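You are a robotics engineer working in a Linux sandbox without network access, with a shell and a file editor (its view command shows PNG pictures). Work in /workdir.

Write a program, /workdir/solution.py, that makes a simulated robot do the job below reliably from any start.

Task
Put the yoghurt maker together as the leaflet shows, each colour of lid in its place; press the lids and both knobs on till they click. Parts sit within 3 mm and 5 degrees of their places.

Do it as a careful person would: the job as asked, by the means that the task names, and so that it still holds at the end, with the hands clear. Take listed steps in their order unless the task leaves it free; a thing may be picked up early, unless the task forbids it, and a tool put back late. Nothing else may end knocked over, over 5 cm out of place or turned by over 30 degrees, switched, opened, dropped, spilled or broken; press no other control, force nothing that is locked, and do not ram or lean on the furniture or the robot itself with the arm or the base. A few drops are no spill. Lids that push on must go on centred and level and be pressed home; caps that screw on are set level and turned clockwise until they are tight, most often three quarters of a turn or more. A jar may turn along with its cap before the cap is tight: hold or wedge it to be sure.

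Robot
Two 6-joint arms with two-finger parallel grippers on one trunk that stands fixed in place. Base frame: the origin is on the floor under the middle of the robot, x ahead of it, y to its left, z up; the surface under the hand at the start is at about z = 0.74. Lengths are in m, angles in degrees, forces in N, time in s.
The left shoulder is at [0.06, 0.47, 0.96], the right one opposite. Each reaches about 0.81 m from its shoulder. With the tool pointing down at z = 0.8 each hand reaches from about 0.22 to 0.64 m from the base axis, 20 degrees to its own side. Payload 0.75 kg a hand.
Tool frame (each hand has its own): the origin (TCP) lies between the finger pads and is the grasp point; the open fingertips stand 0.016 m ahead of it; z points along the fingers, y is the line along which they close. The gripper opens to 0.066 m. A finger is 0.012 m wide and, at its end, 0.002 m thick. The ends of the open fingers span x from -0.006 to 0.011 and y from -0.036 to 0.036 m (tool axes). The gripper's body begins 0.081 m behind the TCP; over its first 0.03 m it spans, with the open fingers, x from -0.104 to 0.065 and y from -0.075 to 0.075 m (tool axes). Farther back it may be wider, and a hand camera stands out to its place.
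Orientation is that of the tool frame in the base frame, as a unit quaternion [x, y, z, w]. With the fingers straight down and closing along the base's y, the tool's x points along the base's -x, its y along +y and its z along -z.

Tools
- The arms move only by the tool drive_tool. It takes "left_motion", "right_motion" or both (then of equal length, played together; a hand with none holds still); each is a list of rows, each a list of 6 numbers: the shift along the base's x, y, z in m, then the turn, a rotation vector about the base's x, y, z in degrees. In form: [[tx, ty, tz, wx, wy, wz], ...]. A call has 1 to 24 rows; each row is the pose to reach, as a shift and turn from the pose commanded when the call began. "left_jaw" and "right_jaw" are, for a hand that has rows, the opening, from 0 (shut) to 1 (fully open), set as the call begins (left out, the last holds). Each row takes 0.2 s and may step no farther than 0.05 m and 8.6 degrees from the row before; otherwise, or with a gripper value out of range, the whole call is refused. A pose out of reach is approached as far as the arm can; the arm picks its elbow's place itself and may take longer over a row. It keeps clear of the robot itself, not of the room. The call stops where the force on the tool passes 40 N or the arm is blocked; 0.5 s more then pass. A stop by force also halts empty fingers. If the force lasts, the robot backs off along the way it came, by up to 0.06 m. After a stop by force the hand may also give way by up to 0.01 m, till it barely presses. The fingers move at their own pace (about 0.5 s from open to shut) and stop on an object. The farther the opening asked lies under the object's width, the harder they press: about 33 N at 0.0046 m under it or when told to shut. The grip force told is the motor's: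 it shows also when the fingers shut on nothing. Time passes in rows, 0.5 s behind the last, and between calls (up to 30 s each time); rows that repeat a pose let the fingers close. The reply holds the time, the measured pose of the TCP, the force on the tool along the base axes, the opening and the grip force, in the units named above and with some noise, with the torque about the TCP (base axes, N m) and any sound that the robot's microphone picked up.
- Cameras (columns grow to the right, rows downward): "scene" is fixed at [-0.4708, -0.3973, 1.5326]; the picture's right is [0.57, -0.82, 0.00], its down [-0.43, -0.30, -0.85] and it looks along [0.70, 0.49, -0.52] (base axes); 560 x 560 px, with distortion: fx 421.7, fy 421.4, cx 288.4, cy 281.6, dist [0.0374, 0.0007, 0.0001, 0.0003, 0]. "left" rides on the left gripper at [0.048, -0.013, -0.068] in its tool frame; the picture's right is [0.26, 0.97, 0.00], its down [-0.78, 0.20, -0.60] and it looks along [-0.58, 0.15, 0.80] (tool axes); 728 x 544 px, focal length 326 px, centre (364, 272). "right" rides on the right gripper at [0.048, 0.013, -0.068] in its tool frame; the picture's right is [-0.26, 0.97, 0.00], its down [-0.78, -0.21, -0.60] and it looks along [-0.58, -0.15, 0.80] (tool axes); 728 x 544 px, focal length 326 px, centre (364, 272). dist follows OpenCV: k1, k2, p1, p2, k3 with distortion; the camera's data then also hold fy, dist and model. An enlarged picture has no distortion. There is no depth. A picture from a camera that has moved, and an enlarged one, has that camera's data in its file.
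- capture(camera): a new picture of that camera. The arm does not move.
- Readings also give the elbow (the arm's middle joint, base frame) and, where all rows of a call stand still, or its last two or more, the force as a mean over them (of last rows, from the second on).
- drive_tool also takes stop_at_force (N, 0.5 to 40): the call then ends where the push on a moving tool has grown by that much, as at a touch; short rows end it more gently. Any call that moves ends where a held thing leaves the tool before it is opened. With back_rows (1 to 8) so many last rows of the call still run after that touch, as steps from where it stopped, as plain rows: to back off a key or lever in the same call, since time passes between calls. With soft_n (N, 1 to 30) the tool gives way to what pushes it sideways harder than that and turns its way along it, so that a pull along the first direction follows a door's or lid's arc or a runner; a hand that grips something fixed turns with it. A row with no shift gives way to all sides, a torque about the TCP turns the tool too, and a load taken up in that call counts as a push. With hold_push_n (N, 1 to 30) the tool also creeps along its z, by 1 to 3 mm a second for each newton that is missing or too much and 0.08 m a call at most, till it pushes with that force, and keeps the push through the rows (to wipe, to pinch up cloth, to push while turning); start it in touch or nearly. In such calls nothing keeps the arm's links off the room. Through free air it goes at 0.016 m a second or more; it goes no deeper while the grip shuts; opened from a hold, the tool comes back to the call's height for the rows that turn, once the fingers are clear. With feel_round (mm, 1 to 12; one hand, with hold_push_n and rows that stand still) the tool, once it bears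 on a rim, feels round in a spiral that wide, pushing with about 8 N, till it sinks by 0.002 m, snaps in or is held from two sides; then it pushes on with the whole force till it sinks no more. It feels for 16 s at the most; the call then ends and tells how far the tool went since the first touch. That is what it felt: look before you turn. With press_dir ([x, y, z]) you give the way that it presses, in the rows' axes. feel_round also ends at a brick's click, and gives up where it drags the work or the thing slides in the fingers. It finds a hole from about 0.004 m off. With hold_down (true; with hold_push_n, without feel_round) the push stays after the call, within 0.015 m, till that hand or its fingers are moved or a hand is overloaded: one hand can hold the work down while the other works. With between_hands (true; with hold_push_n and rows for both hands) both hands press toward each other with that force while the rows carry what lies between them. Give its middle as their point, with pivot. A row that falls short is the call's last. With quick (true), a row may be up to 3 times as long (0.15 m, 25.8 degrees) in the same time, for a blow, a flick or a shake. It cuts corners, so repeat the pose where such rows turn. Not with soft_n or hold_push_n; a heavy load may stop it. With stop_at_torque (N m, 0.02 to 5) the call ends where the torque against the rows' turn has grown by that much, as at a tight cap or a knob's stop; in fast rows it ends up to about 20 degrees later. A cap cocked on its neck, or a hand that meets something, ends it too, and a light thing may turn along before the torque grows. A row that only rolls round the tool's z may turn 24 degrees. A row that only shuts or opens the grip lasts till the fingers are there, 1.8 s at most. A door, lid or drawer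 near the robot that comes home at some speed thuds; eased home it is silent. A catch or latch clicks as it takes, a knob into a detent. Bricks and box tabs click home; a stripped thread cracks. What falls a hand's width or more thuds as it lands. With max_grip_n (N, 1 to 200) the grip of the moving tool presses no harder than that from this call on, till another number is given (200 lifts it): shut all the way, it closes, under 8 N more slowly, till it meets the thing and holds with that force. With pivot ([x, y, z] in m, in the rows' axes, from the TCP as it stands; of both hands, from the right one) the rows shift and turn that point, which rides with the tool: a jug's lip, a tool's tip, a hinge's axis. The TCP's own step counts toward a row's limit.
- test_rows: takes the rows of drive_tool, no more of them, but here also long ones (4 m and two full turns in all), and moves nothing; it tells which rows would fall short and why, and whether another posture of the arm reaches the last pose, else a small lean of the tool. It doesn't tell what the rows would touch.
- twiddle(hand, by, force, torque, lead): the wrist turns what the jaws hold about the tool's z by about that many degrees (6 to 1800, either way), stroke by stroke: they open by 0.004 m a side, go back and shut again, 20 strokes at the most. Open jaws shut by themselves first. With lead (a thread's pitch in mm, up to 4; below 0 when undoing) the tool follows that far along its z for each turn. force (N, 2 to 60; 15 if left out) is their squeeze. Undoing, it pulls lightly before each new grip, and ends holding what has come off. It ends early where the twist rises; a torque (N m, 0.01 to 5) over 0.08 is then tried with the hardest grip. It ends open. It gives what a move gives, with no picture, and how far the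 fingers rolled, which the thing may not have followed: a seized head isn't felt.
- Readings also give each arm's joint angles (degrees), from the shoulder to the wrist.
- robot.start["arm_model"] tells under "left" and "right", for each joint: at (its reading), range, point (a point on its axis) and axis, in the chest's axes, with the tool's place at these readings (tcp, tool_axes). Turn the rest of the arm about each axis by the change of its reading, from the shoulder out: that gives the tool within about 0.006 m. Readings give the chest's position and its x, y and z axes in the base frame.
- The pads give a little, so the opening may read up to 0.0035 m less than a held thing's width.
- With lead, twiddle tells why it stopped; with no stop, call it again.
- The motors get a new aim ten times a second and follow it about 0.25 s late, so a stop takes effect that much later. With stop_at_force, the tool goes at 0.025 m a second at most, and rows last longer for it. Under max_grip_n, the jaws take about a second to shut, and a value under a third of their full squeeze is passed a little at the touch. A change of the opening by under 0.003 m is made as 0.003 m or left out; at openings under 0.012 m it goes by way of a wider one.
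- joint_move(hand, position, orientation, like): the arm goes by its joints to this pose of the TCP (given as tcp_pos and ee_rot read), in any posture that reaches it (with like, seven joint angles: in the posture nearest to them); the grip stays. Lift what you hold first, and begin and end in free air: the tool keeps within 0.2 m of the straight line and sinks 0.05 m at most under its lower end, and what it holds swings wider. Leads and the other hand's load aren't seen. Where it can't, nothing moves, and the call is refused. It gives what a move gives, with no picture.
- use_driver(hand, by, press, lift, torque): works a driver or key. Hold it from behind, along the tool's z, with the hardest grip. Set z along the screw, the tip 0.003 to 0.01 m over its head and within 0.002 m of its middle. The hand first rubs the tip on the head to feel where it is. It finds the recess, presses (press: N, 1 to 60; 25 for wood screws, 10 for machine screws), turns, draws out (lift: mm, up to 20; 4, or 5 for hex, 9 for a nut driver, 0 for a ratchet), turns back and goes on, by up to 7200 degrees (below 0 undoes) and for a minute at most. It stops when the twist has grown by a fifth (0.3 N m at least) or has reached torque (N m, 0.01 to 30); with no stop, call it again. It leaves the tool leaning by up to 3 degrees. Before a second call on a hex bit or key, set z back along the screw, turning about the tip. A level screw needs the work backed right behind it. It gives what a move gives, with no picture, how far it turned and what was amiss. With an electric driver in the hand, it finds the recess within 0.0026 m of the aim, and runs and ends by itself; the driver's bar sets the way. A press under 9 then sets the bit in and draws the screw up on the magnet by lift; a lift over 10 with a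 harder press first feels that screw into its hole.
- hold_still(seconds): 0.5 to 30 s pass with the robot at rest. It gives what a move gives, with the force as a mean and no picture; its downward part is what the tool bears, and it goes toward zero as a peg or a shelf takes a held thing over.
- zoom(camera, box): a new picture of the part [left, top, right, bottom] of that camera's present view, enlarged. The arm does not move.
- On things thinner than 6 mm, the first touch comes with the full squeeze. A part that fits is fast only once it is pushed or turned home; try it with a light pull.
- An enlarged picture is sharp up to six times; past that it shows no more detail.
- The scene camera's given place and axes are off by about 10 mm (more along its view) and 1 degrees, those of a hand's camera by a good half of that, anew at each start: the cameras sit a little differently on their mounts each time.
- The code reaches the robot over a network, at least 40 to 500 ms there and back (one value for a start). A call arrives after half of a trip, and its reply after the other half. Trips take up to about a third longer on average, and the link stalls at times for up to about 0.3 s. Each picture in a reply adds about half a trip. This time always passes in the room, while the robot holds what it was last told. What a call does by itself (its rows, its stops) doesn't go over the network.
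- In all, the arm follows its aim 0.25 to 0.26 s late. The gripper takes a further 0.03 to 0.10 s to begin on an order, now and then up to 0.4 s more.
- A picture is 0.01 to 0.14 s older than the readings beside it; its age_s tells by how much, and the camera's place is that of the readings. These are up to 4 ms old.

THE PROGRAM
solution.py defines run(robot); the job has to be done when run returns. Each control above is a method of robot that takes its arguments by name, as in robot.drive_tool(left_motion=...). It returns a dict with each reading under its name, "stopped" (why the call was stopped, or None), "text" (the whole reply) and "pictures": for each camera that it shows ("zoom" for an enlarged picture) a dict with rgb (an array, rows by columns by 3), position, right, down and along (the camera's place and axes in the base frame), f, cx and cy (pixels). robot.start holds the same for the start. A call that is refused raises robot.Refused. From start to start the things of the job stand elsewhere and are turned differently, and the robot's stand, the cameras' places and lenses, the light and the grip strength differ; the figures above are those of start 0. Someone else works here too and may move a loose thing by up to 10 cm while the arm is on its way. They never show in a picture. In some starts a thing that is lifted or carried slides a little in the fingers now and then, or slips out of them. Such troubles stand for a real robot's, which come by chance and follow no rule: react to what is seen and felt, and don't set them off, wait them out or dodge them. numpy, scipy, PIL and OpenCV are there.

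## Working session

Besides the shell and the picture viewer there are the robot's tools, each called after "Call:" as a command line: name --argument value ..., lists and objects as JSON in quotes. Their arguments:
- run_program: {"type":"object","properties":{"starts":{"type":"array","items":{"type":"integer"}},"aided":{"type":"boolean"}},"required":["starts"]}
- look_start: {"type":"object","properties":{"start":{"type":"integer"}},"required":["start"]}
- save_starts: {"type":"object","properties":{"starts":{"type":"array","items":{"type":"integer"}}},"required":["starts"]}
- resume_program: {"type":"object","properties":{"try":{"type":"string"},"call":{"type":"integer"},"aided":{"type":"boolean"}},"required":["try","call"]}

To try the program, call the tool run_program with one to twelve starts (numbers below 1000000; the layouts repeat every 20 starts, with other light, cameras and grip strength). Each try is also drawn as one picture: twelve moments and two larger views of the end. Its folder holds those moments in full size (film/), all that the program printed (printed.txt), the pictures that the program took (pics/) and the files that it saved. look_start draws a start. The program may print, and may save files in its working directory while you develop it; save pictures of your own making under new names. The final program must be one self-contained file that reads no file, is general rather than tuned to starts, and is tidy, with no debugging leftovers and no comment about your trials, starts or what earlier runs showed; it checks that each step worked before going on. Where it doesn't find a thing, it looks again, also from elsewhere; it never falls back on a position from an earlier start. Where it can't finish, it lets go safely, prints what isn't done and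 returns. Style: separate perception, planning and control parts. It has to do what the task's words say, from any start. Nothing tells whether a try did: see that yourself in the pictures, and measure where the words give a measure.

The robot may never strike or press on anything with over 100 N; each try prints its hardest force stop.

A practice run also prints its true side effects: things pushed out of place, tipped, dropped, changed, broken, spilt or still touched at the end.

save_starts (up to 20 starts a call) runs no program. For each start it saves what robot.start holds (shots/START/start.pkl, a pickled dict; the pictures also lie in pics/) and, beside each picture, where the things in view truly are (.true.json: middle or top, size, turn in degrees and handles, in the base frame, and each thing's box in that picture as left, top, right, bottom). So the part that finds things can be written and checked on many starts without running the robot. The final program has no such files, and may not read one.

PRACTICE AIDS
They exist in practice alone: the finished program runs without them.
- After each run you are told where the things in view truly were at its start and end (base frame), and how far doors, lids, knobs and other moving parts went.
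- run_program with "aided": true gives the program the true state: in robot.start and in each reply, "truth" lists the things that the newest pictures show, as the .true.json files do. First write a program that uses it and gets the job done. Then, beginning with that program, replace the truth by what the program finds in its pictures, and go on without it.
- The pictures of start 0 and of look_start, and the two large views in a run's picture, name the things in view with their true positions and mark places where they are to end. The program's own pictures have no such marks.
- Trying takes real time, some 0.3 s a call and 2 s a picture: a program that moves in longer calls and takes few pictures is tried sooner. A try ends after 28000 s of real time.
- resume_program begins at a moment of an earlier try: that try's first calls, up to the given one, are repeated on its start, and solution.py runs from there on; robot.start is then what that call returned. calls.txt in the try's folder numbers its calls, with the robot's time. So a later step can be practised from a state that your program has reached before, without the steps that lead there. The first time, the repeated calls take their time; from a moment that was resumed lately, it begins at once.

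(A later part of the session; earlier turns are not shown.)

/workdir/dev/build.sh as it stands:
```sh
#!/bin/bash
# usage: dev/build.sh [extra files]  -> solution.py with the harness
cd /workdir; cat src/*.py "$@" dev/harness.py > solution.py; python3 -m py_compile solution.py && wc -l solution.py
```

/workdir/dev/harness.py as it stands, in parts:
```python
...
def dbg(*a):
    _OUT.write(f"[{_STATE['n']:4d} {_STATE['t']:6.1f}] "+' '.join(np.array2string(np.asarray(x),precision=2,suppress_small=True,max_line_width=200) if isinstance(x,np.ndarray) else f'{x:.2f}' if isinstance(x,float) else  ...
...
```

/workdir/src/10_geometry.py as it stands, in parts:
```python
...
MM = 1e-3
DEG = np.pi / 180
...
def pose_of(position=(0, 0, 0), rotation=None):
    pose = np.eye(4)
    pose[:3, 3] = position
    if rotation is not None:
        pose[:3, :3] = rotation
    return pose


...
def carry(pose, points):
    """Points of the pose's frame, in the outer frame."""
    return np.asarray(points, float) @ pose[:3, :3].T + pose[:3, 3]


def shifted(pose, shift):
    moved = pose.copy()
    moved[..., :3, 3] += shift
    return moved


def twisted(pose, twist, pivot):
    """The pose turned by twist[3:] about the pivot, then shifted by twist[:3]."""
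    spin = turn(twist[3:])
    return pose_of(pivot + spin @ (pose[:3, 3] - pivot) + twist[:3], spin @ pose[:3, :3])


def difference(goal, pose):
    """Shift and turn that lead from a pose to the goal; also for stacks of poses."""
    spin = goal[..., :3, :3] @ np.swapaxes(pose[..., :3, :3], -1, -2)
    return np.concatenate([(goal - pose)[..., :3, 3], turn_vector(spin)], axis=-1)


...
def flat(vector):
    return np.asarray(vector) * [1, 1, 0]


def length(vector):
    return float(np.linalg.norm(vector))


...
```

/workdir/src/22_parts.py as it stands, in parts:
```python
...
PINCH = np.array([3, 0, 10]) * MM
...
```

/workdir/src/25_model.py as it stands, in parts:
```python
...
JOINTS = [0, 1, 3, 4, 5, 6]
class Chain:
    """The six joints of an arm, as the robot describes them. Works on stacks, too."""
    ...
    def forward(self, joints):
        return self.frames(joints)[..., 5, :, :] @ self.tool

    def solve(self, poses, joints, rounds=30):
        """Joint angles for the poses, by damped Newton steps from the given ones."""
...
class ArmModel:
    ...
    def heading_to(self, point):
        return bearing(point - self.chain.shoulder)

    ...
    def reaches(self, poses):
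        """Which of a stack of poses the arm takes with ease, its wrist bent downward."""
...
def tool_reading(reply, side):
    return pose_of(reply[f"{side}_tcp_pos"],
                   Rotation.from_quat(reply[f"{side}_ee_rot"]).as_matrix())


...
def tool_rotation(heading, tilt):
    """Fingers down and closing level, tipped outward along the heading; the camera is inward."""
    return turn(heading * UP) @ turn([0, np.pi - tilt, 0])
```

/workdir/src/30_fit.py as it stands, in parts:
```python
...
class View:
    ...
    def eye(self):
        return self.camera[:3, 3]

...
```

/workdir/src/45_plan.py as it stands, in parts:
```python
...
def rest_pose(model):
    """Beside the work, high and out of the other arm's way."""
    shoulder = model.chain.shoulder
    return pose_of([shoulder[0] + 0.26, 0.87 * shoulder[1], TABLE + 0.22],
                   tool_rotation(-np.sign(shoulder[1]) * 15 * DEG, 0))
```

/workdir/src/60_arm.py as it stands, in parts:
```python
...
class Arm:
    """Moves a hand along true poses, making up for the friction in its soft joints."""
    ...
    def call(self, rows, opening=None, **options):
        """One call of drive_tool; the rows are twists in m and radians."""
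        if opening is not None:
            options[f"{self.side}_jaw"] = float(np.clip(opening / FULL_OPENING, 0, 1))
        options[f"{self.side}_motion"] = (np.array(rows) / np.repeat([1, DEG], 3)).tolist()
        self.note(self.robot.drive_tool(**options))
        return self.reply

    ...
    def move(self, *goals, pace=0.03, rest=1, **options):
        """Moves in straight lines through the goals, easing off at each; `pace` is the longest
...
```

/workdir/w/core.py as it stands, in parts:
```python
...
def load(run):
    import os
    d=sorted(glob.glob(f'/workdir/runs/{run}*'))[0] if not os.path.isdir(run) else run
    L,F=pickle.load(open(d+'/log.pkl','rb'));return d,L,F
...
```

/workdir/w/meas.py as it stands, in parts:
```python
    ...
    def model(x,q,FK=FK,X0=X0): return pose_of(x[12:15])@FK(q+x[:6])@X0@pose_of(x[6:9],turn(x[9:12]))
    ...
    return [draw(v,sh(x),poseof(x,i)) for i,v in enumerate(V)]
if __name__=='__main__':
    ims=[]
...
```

```bash
cd /workdir && cut -c1-190 $(ls -d runs/* | tail -1)/log.txt
```

```text
[   3    5.6] still dt 1.20 dp [-0.2 -0.1 -1. ] dq [ 0.04  0.09  0.04 -0.08  0.02  0.07] F [1.2 1.  2.9]
[   4    6.8] still dt 1.20 dp [-0.1 -0.1 -0.3] dq [-0.   -0.01  0.08  0.   -0.07 -0.  ] F [1.2 0.5 2.3]
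[   5    8.0] still dt 1.20 dp [ 0.  -0.3 -0.4] dq [-0.05  0.04 -0.    0.06  0.07 -0.07] F [1.1 0.7 2.8]
[   6    9.2] still dt 1.20 dp [ 0.  -0.1 -0.2] dq [-0.01 -0.    0.05  0.   -0.04 -0.01] F [-0.2  0.5  3.4]
[   7   10.0] tiny dt 0.80 dp [ 0.1  0.2 -0.1] dq [-0.02 -0.04  0.11  0.08 -0.21 -0.05] F [ 0.  -0.2  2.7]
[   8   10.8] tiny dt 0.80 dp [-0.  -0.1 -0.2] dq [ 0.02  0.08 -0.11 -0.08  0.17  0.05] F [-0.1  0.2  2.9]
[   9   11.5] tiny dt 0.70 dp [-0.3  0.  -1.1] dq [ 0.03  0.    0.21 -0.01 -0.21  0.03] F [-3.4 -2.6  0.4]
[  10   12.3] tiny dt 0.80 dp [ 0.1  0.  -0.1] dq [-0.01  0.02 -0.01  0.   -0.01 -0.01] F [-1.5 -0.9  1.5]
[  11   13.1] tiny dt 0.80 dp [ 0.   0.  -0.1] dq [-0.    0.    0.01 -0.   -0.02  0.  ] F [-1.8 -2.2  1.1]
[  12   13.9] tiny dt 0.80 dp [ 0.1  0.1 -0.1] dq [-0.01  0.03 -0.02  0.04 -0.01 -0.29] F [-2.2 -1.9  2.6]
[  13   14.7] tiny dt 0.80 dp [-0.  -0.  -0.1] dq [-0.    0.    0.01 -0.   -0.02  0.  ] F [-2.7 -1.9  1.2]
[  14   15.5] tiny dt 0.80 dp [ 0.1  0.  -0.1] dq [-0.01  0.02 -0.01  0.   -0.01 -0.01] F [-1.8 -0.4  1.5]
[  15   16.3] tiny dt 0.80 dp [ 0.4  0.  -0.3] dq [-0.04  0.07 -0.04  0.01 -0.03 -0.04] F [-3.3 -0.8  2.1]
[  16   17.1] tiny dt 0.80 dp [ 0.1  0.  -0.1] dq [-0.01  0.02 -0.01  0.   -0.01 -0.01] F [-2.7 -0.8  1.1]
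[  17   17.8] tiny dt 0.70 dp [ 0.  -0.1 -0.1] dq [-0.01 -0.01  0.03  0.   -0.02 -0.01] F [-2.1 -1.   1.4]
[  18   18.6] tiny dt 0.80 dp [ 0.1  0.1 -0. ] dq [ 0.    0.03 -0.04 -0.    0.01  0.  ] F [-1.5  0.4  1.8]
[  21   21.8] 1mm dt 0.80 dp [ 0.4  0.  -1. ] dq [-0.04  0.09  0.06  0.01 -0.15 -0.04] F [0.5 0.1 4.3]
[  22   22.6] 1mm dt 0.80 dp [ 0.1  0.5 -1.6] dq [ 0.04  0.14  0.11 -0.01 -0.25  0.04] F [0.  0.  2.4]
[  23   23.4] 1mm dt 0.80 dp [-0.2 -0.5 -1.2] dq [-0.03 -0.04  0.3   0.01 -0.25 -0.04] F [1.5 0.7 2.9]
[  24   24.1] 1mm dt 0.70 dp [ 0.2  0.3 -0.6] dq [ 0.01  0.09 -0.01 -0.   -0.08  0.01] F [0.9 0.2 2.5]
[  25   24.9] 1mm dt 0.80 dp [ 0.   0.  -0.9] dq [ 0.    0.04  0.12  0.   -0.16 -0.  ] F [ 0.2 -0.2  2.4]
[  26   25.7] 1mm dt 0.80 dp [ 0.2  0.1 -1.6] dq [-0.01  0.11  0.16  0.   -0.26 -0.01] F [-0.4  0.5  3.2]
[  27   26.5] 1mm dt 0.80 dp [-0.1  0.  -0.1] dq [ 0.01 -0.01  0.03 -0.   -0.02  0.01] F [0.3 0.  3.4]
[  28   27.3] 1mm dt 0.80 dp [ 0.3  0.3 -0.4] dq [ 0.    0.1  -0.06 -0.   -0.03  0.  ] F [ 1.  -0.2  3.6]
[  29   28.1] 1mm dt 0.80 dp [-0.  -0.  -1.2] dq [ 0.    0.05  0.16  0.   -0.21 -0.  ] F [ 0.  -0.1  4.2]
[  30   28.9] 1mm dt 0.80 dp [-0.4 -0.1 -2.5] dq [ 0.03  0.04  0.43 -0.01 -0.47  0.03] F [1.2 1.4 1.9]
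[  33   32.0] 5mm/1 dt 0.80 dp [-0.5 -0.5 -4.7] dq [-0.01  0.05  0.84  0.   -0.89 -0.  ] F [-0.4 -0.2  3.1]
[  34   32.8] 5mm/1 dt 0.80 dp [ 0.6  0.5 -5.1] dq [-0.    0.36  0.47  0.   -0.83 -0.  ] F [-0.1  0.8  3.1]
[  35   33.6] 5mm/1 dt 0.80 dp [-0.2 -0.3 -4.2] dq [-0.01  0.12  0.65  0.   -0.77 -0.01] F [0.9 0.4 3.4]
[  36   34.4] 5mm/1 dt 0.80 dp [ 0.3  0.3 -6.1] dq [ 0.    0.37  0.66 -0.   -1.03  0.01] F [0.6 0.  3.8]
[  37   35.2] 5mm/1 dt 0.80 dp [-0.2 -0.3 -5.2] dq [-0.03  0.26  0.63  0.06 -0.78 -0.05] F [0.6 0.5 2.3]
[  38   36.0] 5mm/1 dt 0.80 dp [ 0.8  0.7 -4.6] dq [ 0.02  0.38  0.37 -0.05 -0.85  0.04] F [0.1 0.9 4.1]
[  39   36.7] 5mm/1 dt 0.70 dp [-0.5 -0.7 -4.7] dq [-0.03  0.11  0.78  0.01 -0.88 -0.03] F [0.3 0.2 3.6]
[  40   37.5] 5mm/1 dt 0.80 dp [ 0.3  0.3 -4.9] dq [ 0.05  0.38  0.4  -0.14 -0.74  0.12] F [ 0.4 -0.1  4.8]
[  43   42.9] 5mm/10 dt 2.60 dp [-0.7 -0.5 -4.8] dq [ 0.01  0.03  0.9  -0.   -0.92  0.01] F [0.6 0.  4.1]
[  44   45.5] 5mm/10 dt 2.60 dp [-0.7 -0.6 -5.4] dq [ 0.    0.05  0.98  0.   -1.03 -0.  ] F [1.4 0.3 3.1]
[  45   48.1] 5mm/10 dt 2.60 dp [ 0.4 -0.  -4.3] dq [-0.04  0.25  0.48  0.01 -0.73 -0.04] F [1.8 1.3 3.7]
[  46   50.7] 5mm/10 dt 2.60 dp [-0.4  0.1 -5.7] dq [ 0.05  0.23  0.79 -0.01 -1.01  0.05] F [1.5 1.6 2.9]
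[  47   53.2] 5mm/10 dt 2.50 dp [ 0.2  0.5 -4.4] dq [ 0.1   0.27  0.48 -0.2  -0.82  0.18] F [ 0.3 -0.1  2.7]
[  48   55.8] 5mm/10 dt 2.60 dp [-0.3 -0.3 -5.5] dq [-0.02  0.27  0.66  0.05 -0.83 -0.04] F [1.9 0.2 2.4]
[  49   58.4] 5mm/10 dt 2.60 dp [-0.2 -0.3 -4.9] dq [ 0.01  0.15  0.77 -0.05 -1.03  0.03] F [0.  0.5 2.4]
[  50   61.0] 5mm/10 dt 2.60 dp [ 0.2  0.1 -4.7] dq [-0.01  0.31  0.47  0.   -0.78 -0.01] F [1.1 0.3 2.7]
[  53   65.4] 5mm/1+rest dt 1.60 dp [-0.2  0.1 -5.2] dq [ 0.03  0.19  0.74 -0.01 -0.93  0.03] F [ 0.1 -0.9  2.3]
[  54   66.9] 5mm/1+rest dt 1.50 dp [-0.1 -0.  -5.5] dq [-0.01  0.28  0.65  0.05 -0.82 -0.03] F [0.5 1.6 3.2]
[  55   68.5] 5mm/1+rest dt 1.60 dp [-0.2 -0.3 -4.1] dq [-0.02 -0.03  0.9   0.04 -1.12 -0.04] F [0.6 0.7 2.7]
[  56   70.1] 5mm/1+rest dt 1.60 dp [-0.3 -0.4 -5.2] dq [ 0.02  0.24  0.64 -0.08 -0.74  0.05] F [-0.2  0.9  3.2]
[  57   71.7] 5mm/1+rest dt 1.60 dp [ 0.  -0.3 -5.7] dq [-0.03  0.25  0.76  0.01 -1.01 -0.03] F [-0.1  1.   3.2]
[  58   73.3] 5mm/1+rest dt 1.60 dp [ 0.5  0.6 -4.6] dq [ 0.02  0.38  0.34 -0.   -0.72  0.02] F [ 0.  -0.2  3.9]
[  59   74.9] 5mm/1+rest dt 1.60 dp [-0.2 -0.4 -4.4] dq [-0.02  0.17  0.63  0.01 -0.79 -0.03] F [ 0.6 -0.6  3.6]
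[  60   76.5] 5mm/1+rest dt 1.60 dp [-0.6 -0.2 -4.8] dq [ 0.03  0.17  0.7  -0.01 -0.88  0.04] F [0.5 0.9 2. ]
[  63   80.2] stopF dt 1.00 dp [-0.2  0.6 -8.3] dq [ 0.08  0.38  1.06 -0.02 -1.44  0.09] F [ 2.  -0.8  3.5]
[  64   81.2] stopF dt 1.00 dp [ 0.4  0.4 -8. ] dq [ 0.    0.46  0.89 -0.   -1.35  0.01] F [0.4 1.  3.6]
[  65   82.2] stopF dt 1.00 dp [ 0.1  0.1 -8.2] dq [ 0.    0.43  0.98 -0.   -1.41  0.  ] F [0.8 0.8 3.3]
[  66   83.2] stopF dt 1.00 dp [ 0.1  0.1 -8.2] dq [ 0.    0.46  0.94 -0.   -1.4   0.  ] F [1.1 0.1 3.1]
[  67   84.2] stopF dt 1.00 dp [ 0.3  0.  -7.4] dq [ 0.04  0.43  0.85 -0.19 -1.34  0.13] F [0.3 0.1 3.3]
[  68   85.3] stopF dt 1.10 dp [-0.4 -0.2 -8.2] dq [ 0.02  0.43  1.01 -0.01 -1.44  0.03] F [1.2 0.4 3.9]
[  71   88.9] push dt 0.80 dp [-0.1  0.2 -2.2] dq [ 0.03  0.1   0.29 -0.01 -0.38  0.03] F [2.  0.6 3.6]
[  72   89.7] push dt 0.80 dp [-0.2 -0.3 -2.3] dq [-0.01  0.03  0.41  0.   -0.44 -0.01] F [0.  1.8 3.2]
[  75   92.8] push dt 0.80 dp [-0.1  0.2 -1.4] dq [ 0.03  0.07  0.18 -0.01 -0.24  0.03] F [1.  0.5 3.6]
[  76   93.6] push dt 0.80 dp [ 0.1 -0.2 -3.1] dq [-0.03  0.11  0.44  0.01 -0.55 -0.04] F [0.2 1.5 2.9]
[  79   96.8] push dt 0.80 dp [-0.1 -0.1 -2.4] dq [-0.    0.07  0.37 -0.   -0.44  0.  ] F [ 1.2 -0.2  3. ]
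[  80   97.6] push dt 0.80 dp [ 0.1  0.1 -2.5] dq [ 0.    0.13  0.3  -0.   -0.43  0.  ] F [0.5 1.3 2.9]
[  83  100.7] push dt 0.80 dp [ 0.4  0.1 -2.2] dq [-0.03  0.15  0.2   0.01 -0.36 -0.03] F [1.  1.6 3.8]
[  84  101.5] push dt 0.80 dp [ 0.1 -0.  -1.9] dq [ 0.07  0.05  0.31 -0.2  -0.43  0.24] F [-0.3  0.7  3.2]
[  87  104.9] soft dt 1.00 dp [-0.1 -0.3 -7.2] dq [-0.02  0.23  1.07  0.01 -1.3  -0.03] F [1.4 0.3 2.9]
[  88  105.8] soft dt 0.90 dp [ 0.3  0.5 -8.1] dq [ 0.04  0.4   1.03 -0.06 -1.53  0.06] F [0.5 0.3 3.7]
[  89  106.8] soft dt 1.00 dp [-0.1 -0.2 -8.4] dq [-0.    0.36  1.12 -0.01 -1.49  0.11] F [0.  1.1 3.1]
[  90  107.8] soft dt 1.00 dp [ 0.1 -0.  -7.8] dq [-0.01  0.42  0.92  0.   -1.34 -0.01] F [ 0.3 -0.1  3.8]
[  91  108.8] soft dt 1.00 dp [-0.3 -0.2 -8.3] dq [ 0.01  0.41  1.05 -0.   -1.46  0.01] F [0.5 0.9 4.1]
[  92  109.8] soft dt 1.00 dp [ 0.5  0.4 -7.1] dq [-0.    0.55  0.6   0.   -1.15 -0.01] F [-0.2 -0.1  3.6]
[  92  109.8] real 73.40 cpu 0.60
```

```bash
cd /workdir && cat > w/play2.py <<'EOF'
from core import *
def seq(run,side):
    d,L,F=load(run);st=L[0]['r'];ch=Chain(st,side)
    def jo(r):return ch.solve(tool_reading(r,side),np.radians(r[f'{side}_joint angles'])[JOINTS])
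    cmd=tool_reading(st,side);qc=jo(st);q=qc;out=[]
    for n,e in enumerate(L):
        if e['name']!='drive_tool' or side+'_motion' not in e['k']:continue
        row=np.array(e['k'][side+'_motion'][-1])*np.repeat([1,DEG],3)
        cmd=twisted(cmd,row,cmd[:3,3]);q1=jo(e['r']);qc1=ch.solve(cmd,q1)
        out.append((n,len(e['k'][side+'_motion']),(qc1-qc)/DEG,(q1-q)/DEG,(qc1-q1)/DEG));q,qc=q1,qc1
    return out
if __name__=='__main__':
  for n,rows,dc,dq,u in seq(sys.argv[1],sys.argv[2]):
    if n>=int(sys.argv[3]):print(f'{n:3d} {rows:2d} dc',np.round(dc,2),'dq',np.round(dq,2),'u',np.round(u,2))
EOF
python3 w/play2.py 008 left 40
```

```text
 51 15 dc [ 29.69  48.84 -63.57   0.6   12.9   -0.83] dq [ 30.    49.13 -62.72   0.21  12.4    0.38] u [ 0.55  0.06 -0.36 -1.06 -0.61  0.13]
 53  8 dc [  3.5  -28.03  43.26   0.19 -15.91   0.06] dq [  2.94 -27.64  42.72   0.49 -15.66  -0.92] u [ 1.11 -0.33  0.18 -1.37 -0.86  1.11]
 55 10 dc [-30.13   1.43  -1.37  -0.38   0.55   0.29] dq [-29.63   0.27  -0.74  -0.1    0.54  -0.17] u [ 0.62  0.83 -0.46 -1.65 -0.85  1.57]
 57  8 dc [ -4.25 -24.28  28.32  -0.12  -3.9   -0.01] dq [ -4.43 -23.86  27.36  -0.46  -3.67   0.27] u [ 0.79  0.41  0.5  -1.32 -1.07  1.29]
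 59 13 dc [  6.64  49.78 -67.86   0.56  18.53  -0.46] dq [  6.57  49.68 -66.56   0.44  17.98   0.5 ] u [ 0.86  0.5  -0.8  -1.2  -0.52  0.33]
 61  5 dc [ 0.    1.44  4.33 -0.   -4.82  0.06] dq [ 0.21  1.31  3.89 -0.12 -5.18 -0.01] u [ 0.65  0.64 -0.36 -1.08 -0.16  0.41]
 62  1 dc [-0.4  -0.47 -0.84  0.11  0.38  0.01] dq [-0.03  0.03 -0.48  0.14  0.54 -0.06] u [ 0.28  0.14 -0.72 -1.11 -0.33  0.48]
 63  1 dc [-0.18 -0.55  0.9  -0.09 -0.4   0.32] dq [-0.1   0.09  0.28  0.02 -0.25  0.03] u [ 0.19 -0.49 -0.1  -1.22 -0.47  0.77]
 64  1 dc [-0.09 -0.21  0.03 -0.19 -0.05  0.06] dq [-0.24 -0.09  0.16  0.02  0.05 -0.13] u [ 0.34 -0.61 -0.22 -1.44 -0.57  0.96]
 65  1 dc [ 0.4  -0.13 -0.68 -0.12 -0.09  0.16] dq [ 0.02 -0.   -0.09 -0.12 -0.59  0.05] u [ 0.72 -0.73 -0.81 -1.44 -0.07  1.08]
 66  3 dc [-0.76  3.22 -3.91  0.06  1.62 -0.8 ] dq [-0.3   2.13 -4.02 -0.22  1.93 -0.25] u [ 0.25  0.36 -0.7  -1.16 -0.38  0.53]
 67  1 dc [-0.05 -0.08  0.88  0.31 -0.4  -0.1 ] dq [-0.   -0.03  0.26  0.08 -0.47  0.1 ] u [ 0.2   0.31 -0.08 -0.93 -0.31  0.34]
 68  1 dc [-0.05  0.08  0.04  0.16  0.39 -0.21] dq [ 0.01  0.07  0.    0.19  0.36 -0.03] u [ 0.13  0.32 -0.04 -0.96 -0.27  0.16]
 69  1 dc [-0.06 -0.3   0.06 -0.18 -0.41 -0.16] dq [-0.24 -0.08  0.14  0.12 -0.08 -0.27] u [ 0.31  0.1  -0.11 -1.26 -0.6   0.27]
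 70  1 dc [ 0.4   0.11 -0.49 -0.23 -0.12  0.4 ] dq [-0.05  0.18 -0.35 -0.02  0.06 -0.04] u [ 0.76  0.04 -0.25 -1.47 -0.78  0.72]
 71  4 dc [ 0.   -1.68 -2.93  0.    3.58 -0.06] dq [ 0.05 -0.27 -3.14 -0.36  3.35 -0.  ] u [ 0.71 -1.36 -0.04 -1.1  -0.56  0.65]
 72  1 dc [-0.23 -0.52  0.89  0.4  -0.4   0.02] dq [-0.01 -0.77  0.98  0.25 -0.83 -0.05] u [ 0.49 -1.11 -0.14 -0.96 -0.13  0.72]
 73  1 dc [-0.17  1.11 -0.91  0.12  0.75  0.04] dq [-0.02  0.03 -0.19  0.45  0.79 -0.08] u [ 0.34 -0.03 -0.86 -1.29 -0.16  0.85]
 74  1 dc [-0.02  0.23 -0.14 -0.4  -0.21  0.15] dq [-0.04  0.23 -1.08 -0.51  0.58  0.15] u [ 0.36 -0.03  0.08 -1.18 -0.95  0.86]
 75  1 dc [ 0.11 -0.01  0.92  0.4  -0.61  0.01] dq [-0.    0.    0.98  0.32 -1.15  0.06] u [ 0.48 -0.04  0.02 -1.1  -0.41  0.8 ]
 76  2 dc [-0.48 -2.58  2.68  0.05 -1.55 -0.66] dq [-0.11 -1.44  2.62 -0.03 -1.41 -0.12] u [ 0.11 -1.17  0.08 -1.03 -0.55  0.26]
 77  1 dc [-0.24 -0.04 -0.17  0.11  0.39 -0.26] dq [-0.4  -0.    0.    0.28  0.2  -0.45] u [ 0.28 -1.22 -0.09 -1.2  -0.36  0.46]
 78  1 dc [ 0.4  -0.03 -0.17 -0.4   0.11  0.4 ] dq [-0.04  0.   -0.07 -0.54  0.38  0.06] u [ 0.71 -1.25 -0.19 -1.06 -0.63  0.8 ]
 79  1 dc [ 0.2  -0.03  0.17  0.4  -0.39  0.15] dq [ 0.33 -0.01 -0.01  0.07 -0.22  0.31] u [ 0.59 -1.27 -0.01 -0.73 -0.8   0.64]
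 80  1 dc [-0.4  -0.03  0.18  0.24 -0.07 -0.4 ] dq [-0.01 -0.1   0.19  0.65 -0.42 -0.01] u [ 0.2  -1.21 -0.02 -1.15 -0.45  0.25]
 81  3 dc [-0.    1.69  1.88  0.03 -2.77  0.01] dq [-0.02  0.05  2.29  0.13 -3.06 -0.08] u [ 0.21  0.43 -0.43 -1.25 -0.16  0.34]
 82  1 dc [ 0.09  0.57 -0.91 -0.12  0.62  0.23] dq [ 0.01  0.29  0.1  -0.03  0.19  0.02] u [ 0.29  0.71 -1.43 -1.34  0.27  0.55]
 83  1 dc [ 0.03  0.28 -0.57 -0.09  0.43  0.15] dq [-0.01  0.18 -0.41  0.02  0.35 -0.01] u [ 0.33  0.82 -1.6  -1.45  0.35  0.71]
 84  1 dc [ 0.1   0.1  -0.16 -0.12  0.08  0.04] dq [-0.01  0.29 -0.59 -0.41  0.72 -0.03] u [ 0.43  0.63 -1.16 -1.16 -0.29  0.78]
 85  1 dc [ 0.14 -0.95  0.93  0.39 -0.66  0.08] dq [ 0.04  0.12  0.13  0.18 -0.63  0.11] u [ 0.53 -0.44 -0.37 -0.94 -0.32  0.75]
 86  2 dc [ 0.27  1.98 -2.47 -0.04  1.1   0.24] dq [ 0.02  1.01 -1.7   0.03  0.92  0.02] u [ 0.77  0.54 -1.15 -1.01 -0.14  0.96]
 87  1 dc [ 0.19 -0.75  0.92 -0.22 -0.41  0.21] dq [ 0.17 -0.03  0.06 -0.   -0.04  0.05] u [ 0.8  -0.19 -0.29 -1.23 -0.51  1.12]
 88  1 dc [ 0.03 -0.36  0.14 -0.15 -0.23  0.15] dq [ 0.09  0.02  0.14 -0.16 -0.37  0.12] u [ 0.74 -0.57 -0.29 -1.22 -0.37  1.15]
 89  1 dc [-0.34 -0.15 -0.09  0.4   0.39  0.01] dq [-0.01 -0.03  0.06  0.01  0.09  0.46] u [ 0.41 -0.69 -0.44 -0.83 -0.06  0.7 ]
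 90  1 dc [-0.06 -0.12 -0.37  0.1   0.04 -0.44] dq [ 0.04  0.   -0.05  0.19  0.48 -0.11] u [ 0.31 -0.81 -0.76 -0.92 -0.51  0.38]
```

```bash
cd /workdir && cat > exp/t3.py <<'EOF'
def run(robot):
    rng=np.random.default_rng(0);res={}
    for side,sg in (('right',-1),('left',1)):
      arm=Arm(robot,side);ch=arm.model.chain
      def jstep(dq,rows=1):
          arm.call([difference(ch.forward(arm.joints+dq),ch.forward(arm.joints))]*rows)
      for trial in range(24):
        while True:
            P=np.array([rng.uniform(.33,.5),sg*rng.uniform(0.1,0.3),0.87]);g=pose_of(P,tool_rotation(arm.model.heading_to(P)+rng.uniform(-.4,.4),rng.uniform(0,20)*DEG))
            if arm.model.reaches(g[None])[0]:break
        arm.move(shifted(g,[0,0,0.04]),g,pace=0.03,rest=1)
        S=trial%4;E=[];last=np.zeros(6)
        err=lambda:(carry(g,PINCH)-carry(arm.pose,PINCH))
        for i in range(9):
            e=err();E.append(length(e[:2])/MM)
            if E[-1]<0.6 or i==8:break
            if S==0: arm.call([np.r_[e[:2],0,0,0,0]])
            elif S==1: arm.move(shifted(arm.pose,flat(e)),pace=0.01,rest=0)
            else:
                J=np.array([(carry(ch.forward(arm.joints+1e-4*np.eye(6)[k]),PINCH)-carry(ch.forward(arm.joints),PINCH))[:2]*1e4 for k in (3,4)]).T
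                dq=np.zeros(6);dq[3:5]=np.linalg.solve(J,e[:2])
                if S==3:
                    new=np.clip(arm.slack+2*dq,-0.15*DEG,0.15*DEG);new[[0,1,2,5]]=arm.slack[[0,1,2,5]]
                    dq=dq+new-arm.slack;arm.slack=new
                jstep(dq)
        arm.call([[0,0,-0.004,0,0,0],[0,0,-0.008,0,0,0]]);e=err()
        dbg(side,S,np.array(E),'after',length(e[:2])/MM,e/MM);res.setdefault(S,[]).append((len(E),E[-1],length(e[:2])/MM))
      arm.move(rest_pose(arm.model))
    for S,r in res.items():dbg('S',S,np.mean(r,0),np.max(r,0))
EOF
dev/build.sh exp/t3.py
```

```text
1226 solution.py
```

Call:
run_program --starts '[3]' --aided true

```text
start 3: the program ran to its end; ended at 365 s after 264 calls; force stops 0; side effects: none; picture: runs/010_start3/film.png
truly, at the start (base frame, m): yoghurt maker middle [0.383, 0.093, 0.768], turned -86.0 degrees; stoneware jar middle [0.49, -0.24, 0.777], turned 180.0 degrees; stoneware jar middle [0.49, -0.31, 0.777], turned 180.0 degrees; stoneware jar middle [0.42, -0.24, 0.777], turned 180.0 degrees; stoneware jar middle [0.42, -0.31, 0.777], turned 180.0 degrees; stoneware jar middle [0.49, -0.17, 0.777], turned 180.0 degrees; stoneware jar middle [0.42, -0.17, 0.777], turned 180.0 degrees; stoneware jar middle [0.49, -0.1, 0.777], turned 180.0 degrees; yoghurt maker dome middle [0.43, 0.325, 0.775], turned -90.0 degrees; jar lid middle [0.35, -0.24, 0.752], turned 180.0 degrees; jar lid middle [0.28, -0.17, 0.752], turned 180.0 degrees; jar lid middle [0.35, -0.31, 0.752], turned 180.0 degrees; jar lid middle [0.28, -0.24, 0.752], turned 180.0 degrees; jar lid middle [0.35, -0.1, 0.752], turned 180.0 degrees; jar lid middle [0.35, -0.17, 0.752], turned 180.0 degrees; jar lid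 middle [0.28, -0.31, 0.752], turned 180.0 degrees
truly, at the end (base frame, m): yoghurt maker middle [0.383, 0.093, 0.768], turned -86.0 degrees; stoneware jar middle [0.49, -0.24, 0.777], turned 180.0 degrees; stoneware jar middle [0.49, -0.31, 0.777], turned 180.0 degrees; stoneware jar middle [0.42, -0.24, 0.777], turned 180.0 degrees; stoneware jar middle [0.42, -0.31, 0.777], turned 180.0 degrees; stoneware jar middle [0.49, -0.17, 0.777], turned 180.0 degrees; stoneware jar middle [0.42, -0.17, 0.777], turned 180.0 degrees; stoneware jar middle [0.49, -0.1, 0.777], turned 180.0 degrees; yoghurt maker dome middle [0.43, 0.325, 0.775], turned -90.0 degrees; jar lid middle [0.35, -0.24, 0.752], turned 180.0 degrees; jar lid middle [0.28, -0.17, 0.752], turned 180.0 degrees; jar lid middle [0.35, -0.31, 0.752], turned 180.0 degrees; jar lid middle [0.28, -0.24, 0.752], turned 180.0 degrees; jar lid middle [0.35, -0.1, 0.752], turned 180.0 degrees; jar lid middle [0.35, -0.17, 0.752], turned 180.0 degrees; jar lid middle [0.28, -0.31, 0.752], turned 180.0 degrees
```

```bash
cd /workdir && cut -c14-190 $(ls -d runs/* | tail -1)/log.txt | sort -k2,2 -s
```

```text
 right 0 [0.61 0.62 0.68 0.82 0.84 0.79 0.78 1.57 2.99] after 1.25 [ 1.14 -0.52 12.37]
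 right 0 [0.56] after 0.33 [ 0.3   0.14 12.49]
 right 0 [3.38 4.97 1.05 0.61 0.69 0.71 0.83 1.33 1.33] after 3.16 [-2.56 -1.85 12.08]
 right 0 [1.99 2.79 2.59 1.34 1.   0.44] after 4.11 [-3.72 -1.75 10.99]
 right 0 [3.83 5.69 0.99 0.56] after 2.78 [-2.36 -1.46 14.41]
 right 0 [4.88 5.9  1.72 1.46 1.55 1.27 1.3  1.6  0.51] after 1.47 [-1.45  0.27 13.  ]
 left 0 [2.17 1.15 1.28 1.65 1.95 1.97 1.16 1.22 1.35] after 4.55 [-4.19  1.76  8.3 ]
 left 0 [5.52 4.96 0.29] after 1.95 [-1.52  1.23 14.97]
 left 0 [5.69 5.77 0.46] after 2.48 [-1.32  2.1  15.47]
 left 0 [3.43 3.41 2.95 0.7  1.02 1.06 0.44] after 3.86 [-3.48  1.68 11.9 ]
 left 0 [3.73 3.33 3.74 1.04 1.02 1.33 1.31 1.46 1.57] after 3.75 [-3.55  1.19 11.5 ]
 left 0 [2.81 3.79 3.94 0.58] after 3.07 [-2.93  0.9  13.09]
 S 0 [6.08 0.92 2.73] [9.   2.99 4.55]
 right 1 [3.98 0.28] after 1.47 [-1.29 -0.7   2.41]
 right 1 [0.25] after 0.78 [ 0.78  0.07 11.3 ]
 right 1 [5.9  4.7  1.36 0.88 0.94 1.19 0.38] after 2.41 [-2.16 -1.05 19.42]
 right 1 [3.39 4.37 0.34] after 2.81 [-1.98 -2.   16.06]
 right 1 [1.11 2.45 2.49 0.26] after 2.94 [-2.05 -2.1  16.3 ]
 right 1 [6.06 6.43 0.79 0.08] after 3.03 [-2.53 -1.67 16.61]
 left 1 [1.51 1.35 1.45 1.4  1.4  0.52] after 2.76 [-2.07  1.82  5.4 ]
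 left 1 [5.32 3.85 0.98 0.67 0.31] after 3.69 [-3.07  2.05 10.18]
 left 1 [3.48 5.07 0.52] after 2.57 [-2.29  1.16 12.97]
 left 1 [2.53 2.86 3.12 1.46 1.22 0.49] after 2.74 [-2.6   0.86 14.08]
 left 1 [3.94 4.19 1.11 0.94 0.58] after 2.00 [-1.32  1.5  12.2 ]
 left 1 [2.21 2.58 1.98 0.26] after 0.15 [-0.13  0.08  6.01]
 S 1 [4.17 0.36 2.28] [7.   0.58 3.69]
 right 2 [2.   0.45] after 0.41 [ 0.25  0.33 13.28]
 right 2 [2.2  1.44 0.53] after 2.25 [-1.55 -1.63 11.79]
 right 2 [2.36 1.94 0.66 1.   0.45] after 0.45 [ 0.38  0.25 10.91]
 right 2 [2.21 2.04 0.32] after 3.11 [-2.86 -1.22 10.14]
 right 2 [4.53 1.05 0.75 1.12 0.54] after 1.63 [-1.63 -0.07 11.31]
 right 2 [2.49 0.98 0.95 0.32] after 1.18 [-1.07 -0.48  9.7 ]
 left 2 [1.44 1.74 1.97 0.98 2.19 0.84 0.53] after 1.17 [-0.91  0.75 10.59]
 left 2 [2.17 3.08 0.41] after 2.70 [-1.65  2.14 14.11]
 left 2 [1.74 1.38 0.63 0.71 0.58] after 2.09 [-1.99  0.65  8.22]
 left 2 [2.67 1.53 0.96 0.74 0.4 ] after 1.79 [-1.6   0.79  8.9 ]
 left 2 [3.01 1.83 1.29 1.04 0.49] after 0.43 [-0.34  0.26  9.19]
 left 2 [2.32 0.35] after 0.71 [ 0.67 -0.24 13.9 ]
 S 2 [4.08 0.45 1.49] [7.   0.58 3.11]
 real 220.89 cpu 1.08
 right 3 [1.87 1.08 0.35] after 0.36 [-0.36 -0.03 15.41]
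 right 3 [2.51 1.06 0.9  2.66 1.54 1.22 0.48] after 2.80 [-2.63 -0.96 12.41]
 right 3 [0.44] after 0.96 [ 0.63  0.73 11.09]
 right 3 [3.2  1.13 1.03 0.24] after 0.44 [ 0.41 -0.16  9.61]
 right 3 [2.16 0.66 0.75 1.03 1.87 0.42] after 2.66 [-2.61 -0.51 10.62]
 right 3 [3.82 0.58] after 2.00 [-1.99 -0.18  9.6 ]
 left 3 [2.01 0.86 1.07 0.23] after 1.75 [-1.54  0.83 10.15]
 left 3 [3.51 0.28] after 1.00 [-0.34  0.94 13.62]
 left 3 [2.73 0.74 0.6 ] after 2.02 [-1.95  0.52 11.04]
 left 3 [3.85 0.68 0.68 0.43] after 1.31 [-0.92  0.94 13.73]
 left 3 [2.35 1.98 0.5 ] after 1.61 [-0.34  1.58  9.3 ]
 left 3 [1.91 1.39 0.32] after 1.91 [-1.81  0.6  14.1 ]
 S 3 [3.5  0.4  1.57] [7.  0.6 2.8]
```

```bash
cd /workdir && python3 w/play2.py 010 right 0 | head -60
```

```text
  1 12 dc [ -0.16  27.72 -15.12  -0.96 -13.33 -18.54] dq [ -0.07  26.92 -14.38  -0.6  -14.06 -18.87] u [-0.09  0.8  -0.74 -0.36  0.73  0.32]
  2  1 dc [ 0.06 -0.06  0.1   0.   -0.04  0.06] dq [-0.01 -0.02  0.09 -0.   -0.07 -0.01] u [-0.02  0.76 -0.73 -0.36  0.76  0.4 ]
  3  1 dc [ 0.07 -0.02  0.04  0.   -0.01  0.07] dq [-0.03  0.07 -0.08  0.06  0.11 -0.06] u [ 0.09  0.67 -0.61 -0.42  0.63  0.52]
  4  1 dc [ 0.08 -0.    0.01  0.   -0.    0.08] dq [-0.02  0.04  0.03 -0.   -0.07 -0.02] u [ 0.18  0.62 -0.64 -0.42  0.7   0.62]
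  5  1 dc [ 0.09 -0.01  0.01  0.   -0.    0.09] dq [-0.   -0.01  0.06 -0.   -0.05 -0.  ] u [ 0.28  0.63 -0.69 -0.42  0.75  0.71]
  6  1 dc [ 0.1   0.02 -0.04  0.    0.02  0.1 ] dq [ 0.01  0.    0.04 -0.   -0.04  0.01] u [ 0.36  0.65 -0.76 -0.42  0.81  0.8 ]
  7  1 dc [ 0.09  0.04 -0.06  0.    0.03  0.09] dq [-0.02  0.06 -0.11  0.06  0.15 -0.05] u [ 0.48  0.62 -0.71 -0.48  0.69  0.93]
  8  1 dc [ 0.09  0.04 -0.07  0.    0.03  0.09] dq [ 0.19  0.12  0.16 -0.09  0.04  0.34] u [ 0.37  0.54 -0.94 -0.39  0.68  0.68]
  9  1 dc [-0.07  0.27 -0.48  0.    0.21 -0.08] dq [ 0.1   0.34 -0.1  -0.06  0.33  0.12] u [ 0.2   0.47 -1.32 -0.33  0.56  0.48]
 10  2 dc [-0.    0.62  0.55 -0.01 -1.16  0.02] dq [-0.04  0.58 -0.02  0.08 -0.87 -0.18] u [ 0.24  0.51 -0.76 -0.42  0.27  0.69]
 11 12 dc [-15.89 -16.52  27.37   1.6  -26.18 -27.07] dq [-15.69 -16.52  26.71   2.45 -25.84 -27.55] u [ 0.05  0.52 -0.11 -1.27 -0.07  1.16]
 12  1 dc [-0.47 -1.47  0.69  0.16 -0.61 -0.57] dq [-0.49 -0.13  0.76  0.36 -0.62 -0.61] u [ 0.07 -0.82 -0.17 -1.47 -0.06  1.2 ]
 13  2 dc [ 0.    0.83  0.52  0.03 -1.35 -0.03] dq [-0.   -0.03  0.42  0.01 -1.2   0.05] u [ 0.07  0.04 -0.06 -1.46 -0.21  1.12]
 14 10 dc [ 3.3   1.81 -2.98 -2.44 17.97 -7.83] dq [ 2.76  1.16 -3.1  -2.91 18.18 -7.42] u [ 0.61  0.69  0.06 -0.99 -0.42  0.71]
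 15  1 dc [-0.   -0.   -0.01  0.61 -0.18 -0.01] dq [ 0.02  0.04  0.02  0.54 -0.11 -0.31] u [ 0.6   0.65  0.03 -0.92 -0.48  1.02]
 16  2 dc [-0.    0.83  0.48 -0.01 -1.31  0.03] dq [ 0.04  0.91  0.37 -0.12 -1.16  0.11] u [ 0.55  0.57  0.14 -0.82 -0.64  0.93]
 17 14 dc [ 14.07  23.43 -43.36   1.    16.66   3.29] dq [ 14.09  24.02 -43.59   1.27  16.42   3.74] u [ 0.53 -0.01  0.37 -1.08 -0.4   0.47]
 18  1 dc [-0.    0.    0.   -0.4  -0.41  0.01] dq [-0.02  0.16 -0.06 -0.23 -0.04 -0.06] u [ 0.55 -0.17  0.43 -1.26 -0.77  0.55]
 19  1 dc [-0.    0.    0.   -0.18 -0.24  0.01] dq [ 0.06 -0.01  0.45 -0.39 -0.94  0.11] u [ 0.49 -0.15 -0.02 -1.05 -0.08  0.44]
 20  2 dc [-0.    0.51  0.64 -0.   -1.14  0.01] dq [-0.02  0.15  0.87  0.05 -1.28  0.1 ] u [ 0.51  0.2  -0.26 -1.11  0.06  0.35]
 21 12 dc [ -8.86 -15.28  26.13  -1.78 -14.68  21.31] dq [ -8.24 -15.59  26.16  -2.2  -14.93  20.94] u [-0.11  0.51 -0.29 -0.68  0.3   0.72]
 22  2 dc [-0.    0.7   0.5  -0.03 -1.19  0.06] dq [-0.    0.74  0.45 -0.02 -1.19  0.04] u [-0.11  0.47 -0.24 -0.69  0.29  0.74]
 23 14 dc [ 18.71 -11.38  18.01   3.87 -11.34 -20.17] dq [ 17.88 -11.23  17.58   4.61 -10.86 -20.71] u [ 0.72  0.32  0.19 -1.43 -0.19  1.28]
 24  2 dc [ 0.    0.86  0.47  0.04 -1.33 -0.05] dq [ 0.05  0.65  0.59  0.07 -1.24 -0.15] u [ 0.67  0.53  0.07 -1.46 -0.28  1.38]
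 25 11 dc [-16.49   2.5   -4.4    9.77  -2.82 -24.33] dq [-16.03   2.62  -4.27   9.74  -2.42 -24.47] u [ 0.21  0.42 -0.06 -1.43 -0.68  1.52]
 26  1 dc [ 0.    0.   -0.    0.31 -0.59  0.02] dq [-0.09  0.31 -0.03  0.59 -0.25 -0.28] u [ 0.31  0.11 -0.03 -1.71 -1.03  1.82]
 27  1 dc [ 0.    0.   -0.    0.09 -0.41  0.02] dq [ 0.01 -0.08  0.17  0.39 -0.69  0.03] u [ 0.3   0.19 -0.2  -2.01 -0.75  1.82]
 28  2 dc [ 0.    0.84  0.43  0.34 -1.25 -0.43] dq [ 0.01  0.66  0.18  0.35 -1.28 -0.49] u [ 0.3   0.37  0.05 -2.01 -0.72  1.88]
 29 10 dc [ -3.42   0.57  -4.71 -11.6   15.03  24.72] dq [ -3.12   0.21  -4.4  -12.83  14.49  26.02] u [-0.01  0.72 -0.26 -0.78 -0.19  0.58]
 30  1 dc [-0.   -0.   -0.   -0.02 -0.96  0.02] dq [-0.04  0.16 -0.05  0.43 -0.87 -0.33] u [ 0.03  0.56 -0.21 -1.23 -0.27  0.93]
 31  1 dc [ 0.    0.    0.01 -0.57  0.48 -0.01] dq [-0.03 -0.    0.11 -0.42 -0.16 -0.16] u [ 0.07  0.56 -0.32 -1.39  0.37  1.08]
 32  1 dc [-0.    0.   -0.01  0.55  0.16 -0.01] dq [-0.01  0.14  0.07 -0.11  0.63  0.2 ] u [ 0.08  0.43 -0.4  -0.73 -0.1   0.87]
 33  1 dc [ 0.    0.   -0.    0.38 -0.96  0.02] dq [-0.05  0.14 -0.11  0.67 -0.95 -0.23] u [ 0.14  0.29 -0.28 -1.02 -0.12  1.12]
 34  1 dc [-0.   -0.    0.   -0.37  0.71 -0.02] dq [ 0.06  0.06  0.04 -0.15  0.62  0.19] u [ 0.08  0.22 -0.32 -1.25 -0.02  0.91]
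 35  1 dc [-0.    0.    0.   -0.2  -0.62  0.02] dq [-0.14  0.    0.02  0.12 -0.27 -0.21] u [ 0.22  0.22 -0.35 -1.56 -0.37  1.14]
 36  2 dc [ 0.    0.78  0.48  0.   -1.26 -0.01] dq [ 0.03  0.56 -0.01 -0.11 -1.12  0.03] u [ 0.19  0.44  0.14 -1.45 -0.51  1.1 ]
 37 10 dc [  6.82 -13.45  19.5   -1.23  -3.19   9.11] dq [  6.32 -13.97  19.62  -1.33  -3.22   8.86] u [ 0.69  0.96  0.03 -1.35 -0.48  1.35]
 38  1 dc [-0.05  0.52 -0.77  0.01  0.25 -0.06] dq [ 0.06  0.62  0.14 -0.06 -0.14  0.1 ] u [ 0.58  0.86 -0.88 -1.28 -0.1   1.19]
 39  1 dc [-0.09  0.76 -1.13  0.02  0.37 -0.11] dq [-0.08  0.83 -1.02  0.11  0.41 -0.15] u [ 0.57  0.79 -0.99 -1.36 -0.13  1.24]
 40  1 dc [-0.04  0.16 -0.23  0.01  0.08 -0.05] dq [ 0.05  0.1  -0.34 -0.01  0.24  0.06] u [ 0.48  0.85 -0.89 -1.35 -0.3   1.13]
 41  1 dc [-0.09 -0.03  0.05  0.01 -0.02 -0.1 ] dq [ 0.    0.02 -0.03 -0.    0.01  0.  ] u [ 0.38  0.8  -0.8  -1.34 -0.32  1.03]
 42  1 dc [-0.09 -0.06  0.08  0.01 -0.03 -0.1 ] dq [ 0.   -0.04  0.05 -0.05 -0.11  0.03] u [ 0.29  0.78 -0.76 -1.28 -0.24  0.9 ]
 43  1 dc [-0.07 -0.08  0.13  0.01 -0.04 -0.08] dq [ 0.    0.02 -0.03  0.01  0.01 -0.11] u [ 0.21  0.68 -0.61 -1.28 -0.3   0.93]
 44  1 dc [-0.08 -0.1   0.16  0.01 -0.05 -0.08] dq [-0.1   0.02 -0.02  0.11 -0.14 -0.17] u [ 0.23  0.55 -0.42 -1.38 -0.21  1.02]
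 45  1 dc [-0.02 -0.2   0.3   0.   -0.1  -0.02] dq [0. 0. 0. 0. 0. 0.] u [ 0.21  0.35 -0.12 -1.38 -0.31  1.  ]
 46  2 dc [-0.    0.97  0.49 -0.02 -1.46  0.03] dq [ 0.07  0.48  0.31 -0.24 -1.35  0.18] u [ 0.14  0.83  0.06 -1.16 -0.42  0.85]
 47  9 dc [-10.47   2.45  -5.82   2.89   2.53 -21.68] dq [-10.89   2.48  -5.79   3.33   2.77 -22.47] u [ 0.57  0.8   0.03 -1.6  -0.66  1.63]
 48  1 dc [ 0.67  0.59 -0.99 -0.3   0.34  0.75] dq [ 0.69  0.71 -0.11 -0.67 -0.05  1.14] u [ 0.55  0.68 -0.85 -1.24 -0.27  1.24]
 49  1 dc [ 0.23  0.79 -1.09 -0.21  0.4   0.62] dq [ 0.02  0.95 -1.14 -0.    0.54  0.04] u [ 0.75  0.53 -0.8  -1.44 -0.4   1.82]
 50  1 dc [ 0.18  0.35 -0.22 -0.11  0.22  0.19] dq [ 0.25  0.26 -0.18 -0.17  0.25  0.46] u [ 0.68  0.62 -0.84 -1.38 -0.43  1.54]
 51  1 dc [-0.09  0.3  -0.25  0.    0.28 -0.08] dq [-0.07  0.3  -0.21  0.18  0.25 -0.17] u [ 0.66  0.62 -0.88 -1.56 -0.4   1.63]
 52  1 dc [-0.11  0.31 -0.23  0.    0.26 -0.1 ] dq [ 0.06  0.24 -0.21 -0.14  0.32  0.15] u [ 0.49  0.7  -0.9  -1.41 -0.46  1.39]
 53  1 dc [-0.16  0.27 -0.29  0.    0.34 -0.04] dq [-0.01  0.4  -0.34  0.01  0.17 -0.02] u [ 0.34  0.58 -0.86 -1.42 -0.28  1.36]
 54  2 dc [ 0.    0.89  0.46  0.03 -1.35 -0.04] dq [-0.03  0.96 -0.11  0.03 -1.08 -0.09] u [ 0.37  0.51 -0.29 -1.42 -0.55  1.4 ]
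 55 11 dc [ 12.31   8.69 -17.76  -1.61   7.68  17.05] dq [ 12.18   8.81 -18.06  -2.21   7.3   17.85] u [ 0.49  0.38  0.02 -0.83 -0.17  0.6 ]
 56  1 dc [ 0.   -0.    0.   -0.4  -0.56  0.02] dq [-0.02  0.02  0.04 -0.03 -0.17 -0.11] u [ 0.51  0.36 -0.02 -1.2  -0.56  0.72]
 57  1 dc [-0.    0.    0.   -0.31 -0.47  0.02] dq [ 0.06  0.13 -0.03 -0.34 -0.61  0.08] u [ 0.45  0.23  0.02 -1.17 -0.41  0.66]
 58  1 dc [-0.   -0.    0.   -0.14  0.14 -0.  ] dq [-0.02 -0.02  0.1  -0.08 -0.3   0.02] u [ 0.46  0.25 -0.08 -1.23  0.02  0.63]
 59  1 dc [ 0.    0.    0.   -0.01  0.27 -0.01] dq [ 0.02  0.08 -0.1  -0.04  0.27 -0.07] u [ 0.45  0.17  0.02 -1.2   0.02  0.69]
 60  2 dc [-0.    0.72  0.5  -0.02 -1.22  0.03] dq [-0.03  0.28  0.77  0.1  -1.19 -0.09] u [ 0.48  0.61 -0.26 -1.31 -0.    0.8 ]Traceback (most recent call last):
  File "/workdir/w/play2.py", line 14, in <module>
    if n>=int(sys.argv[3]):print(f'{n:3d} {rows:2d} dc',np.round(dc,2),'dq',np.round(dq,2),'u',np.round(u,2))
                           ~~~~~^^^^^^^^^^^^^^^^^^^^^^^^^^^^^^^^^^^^^^^^^^^^^^^^^^^^^^^^^^^^^^^^^^^^^^^^^^^^^
BrokenPipeError: [Errno 32] Broken pipe
```

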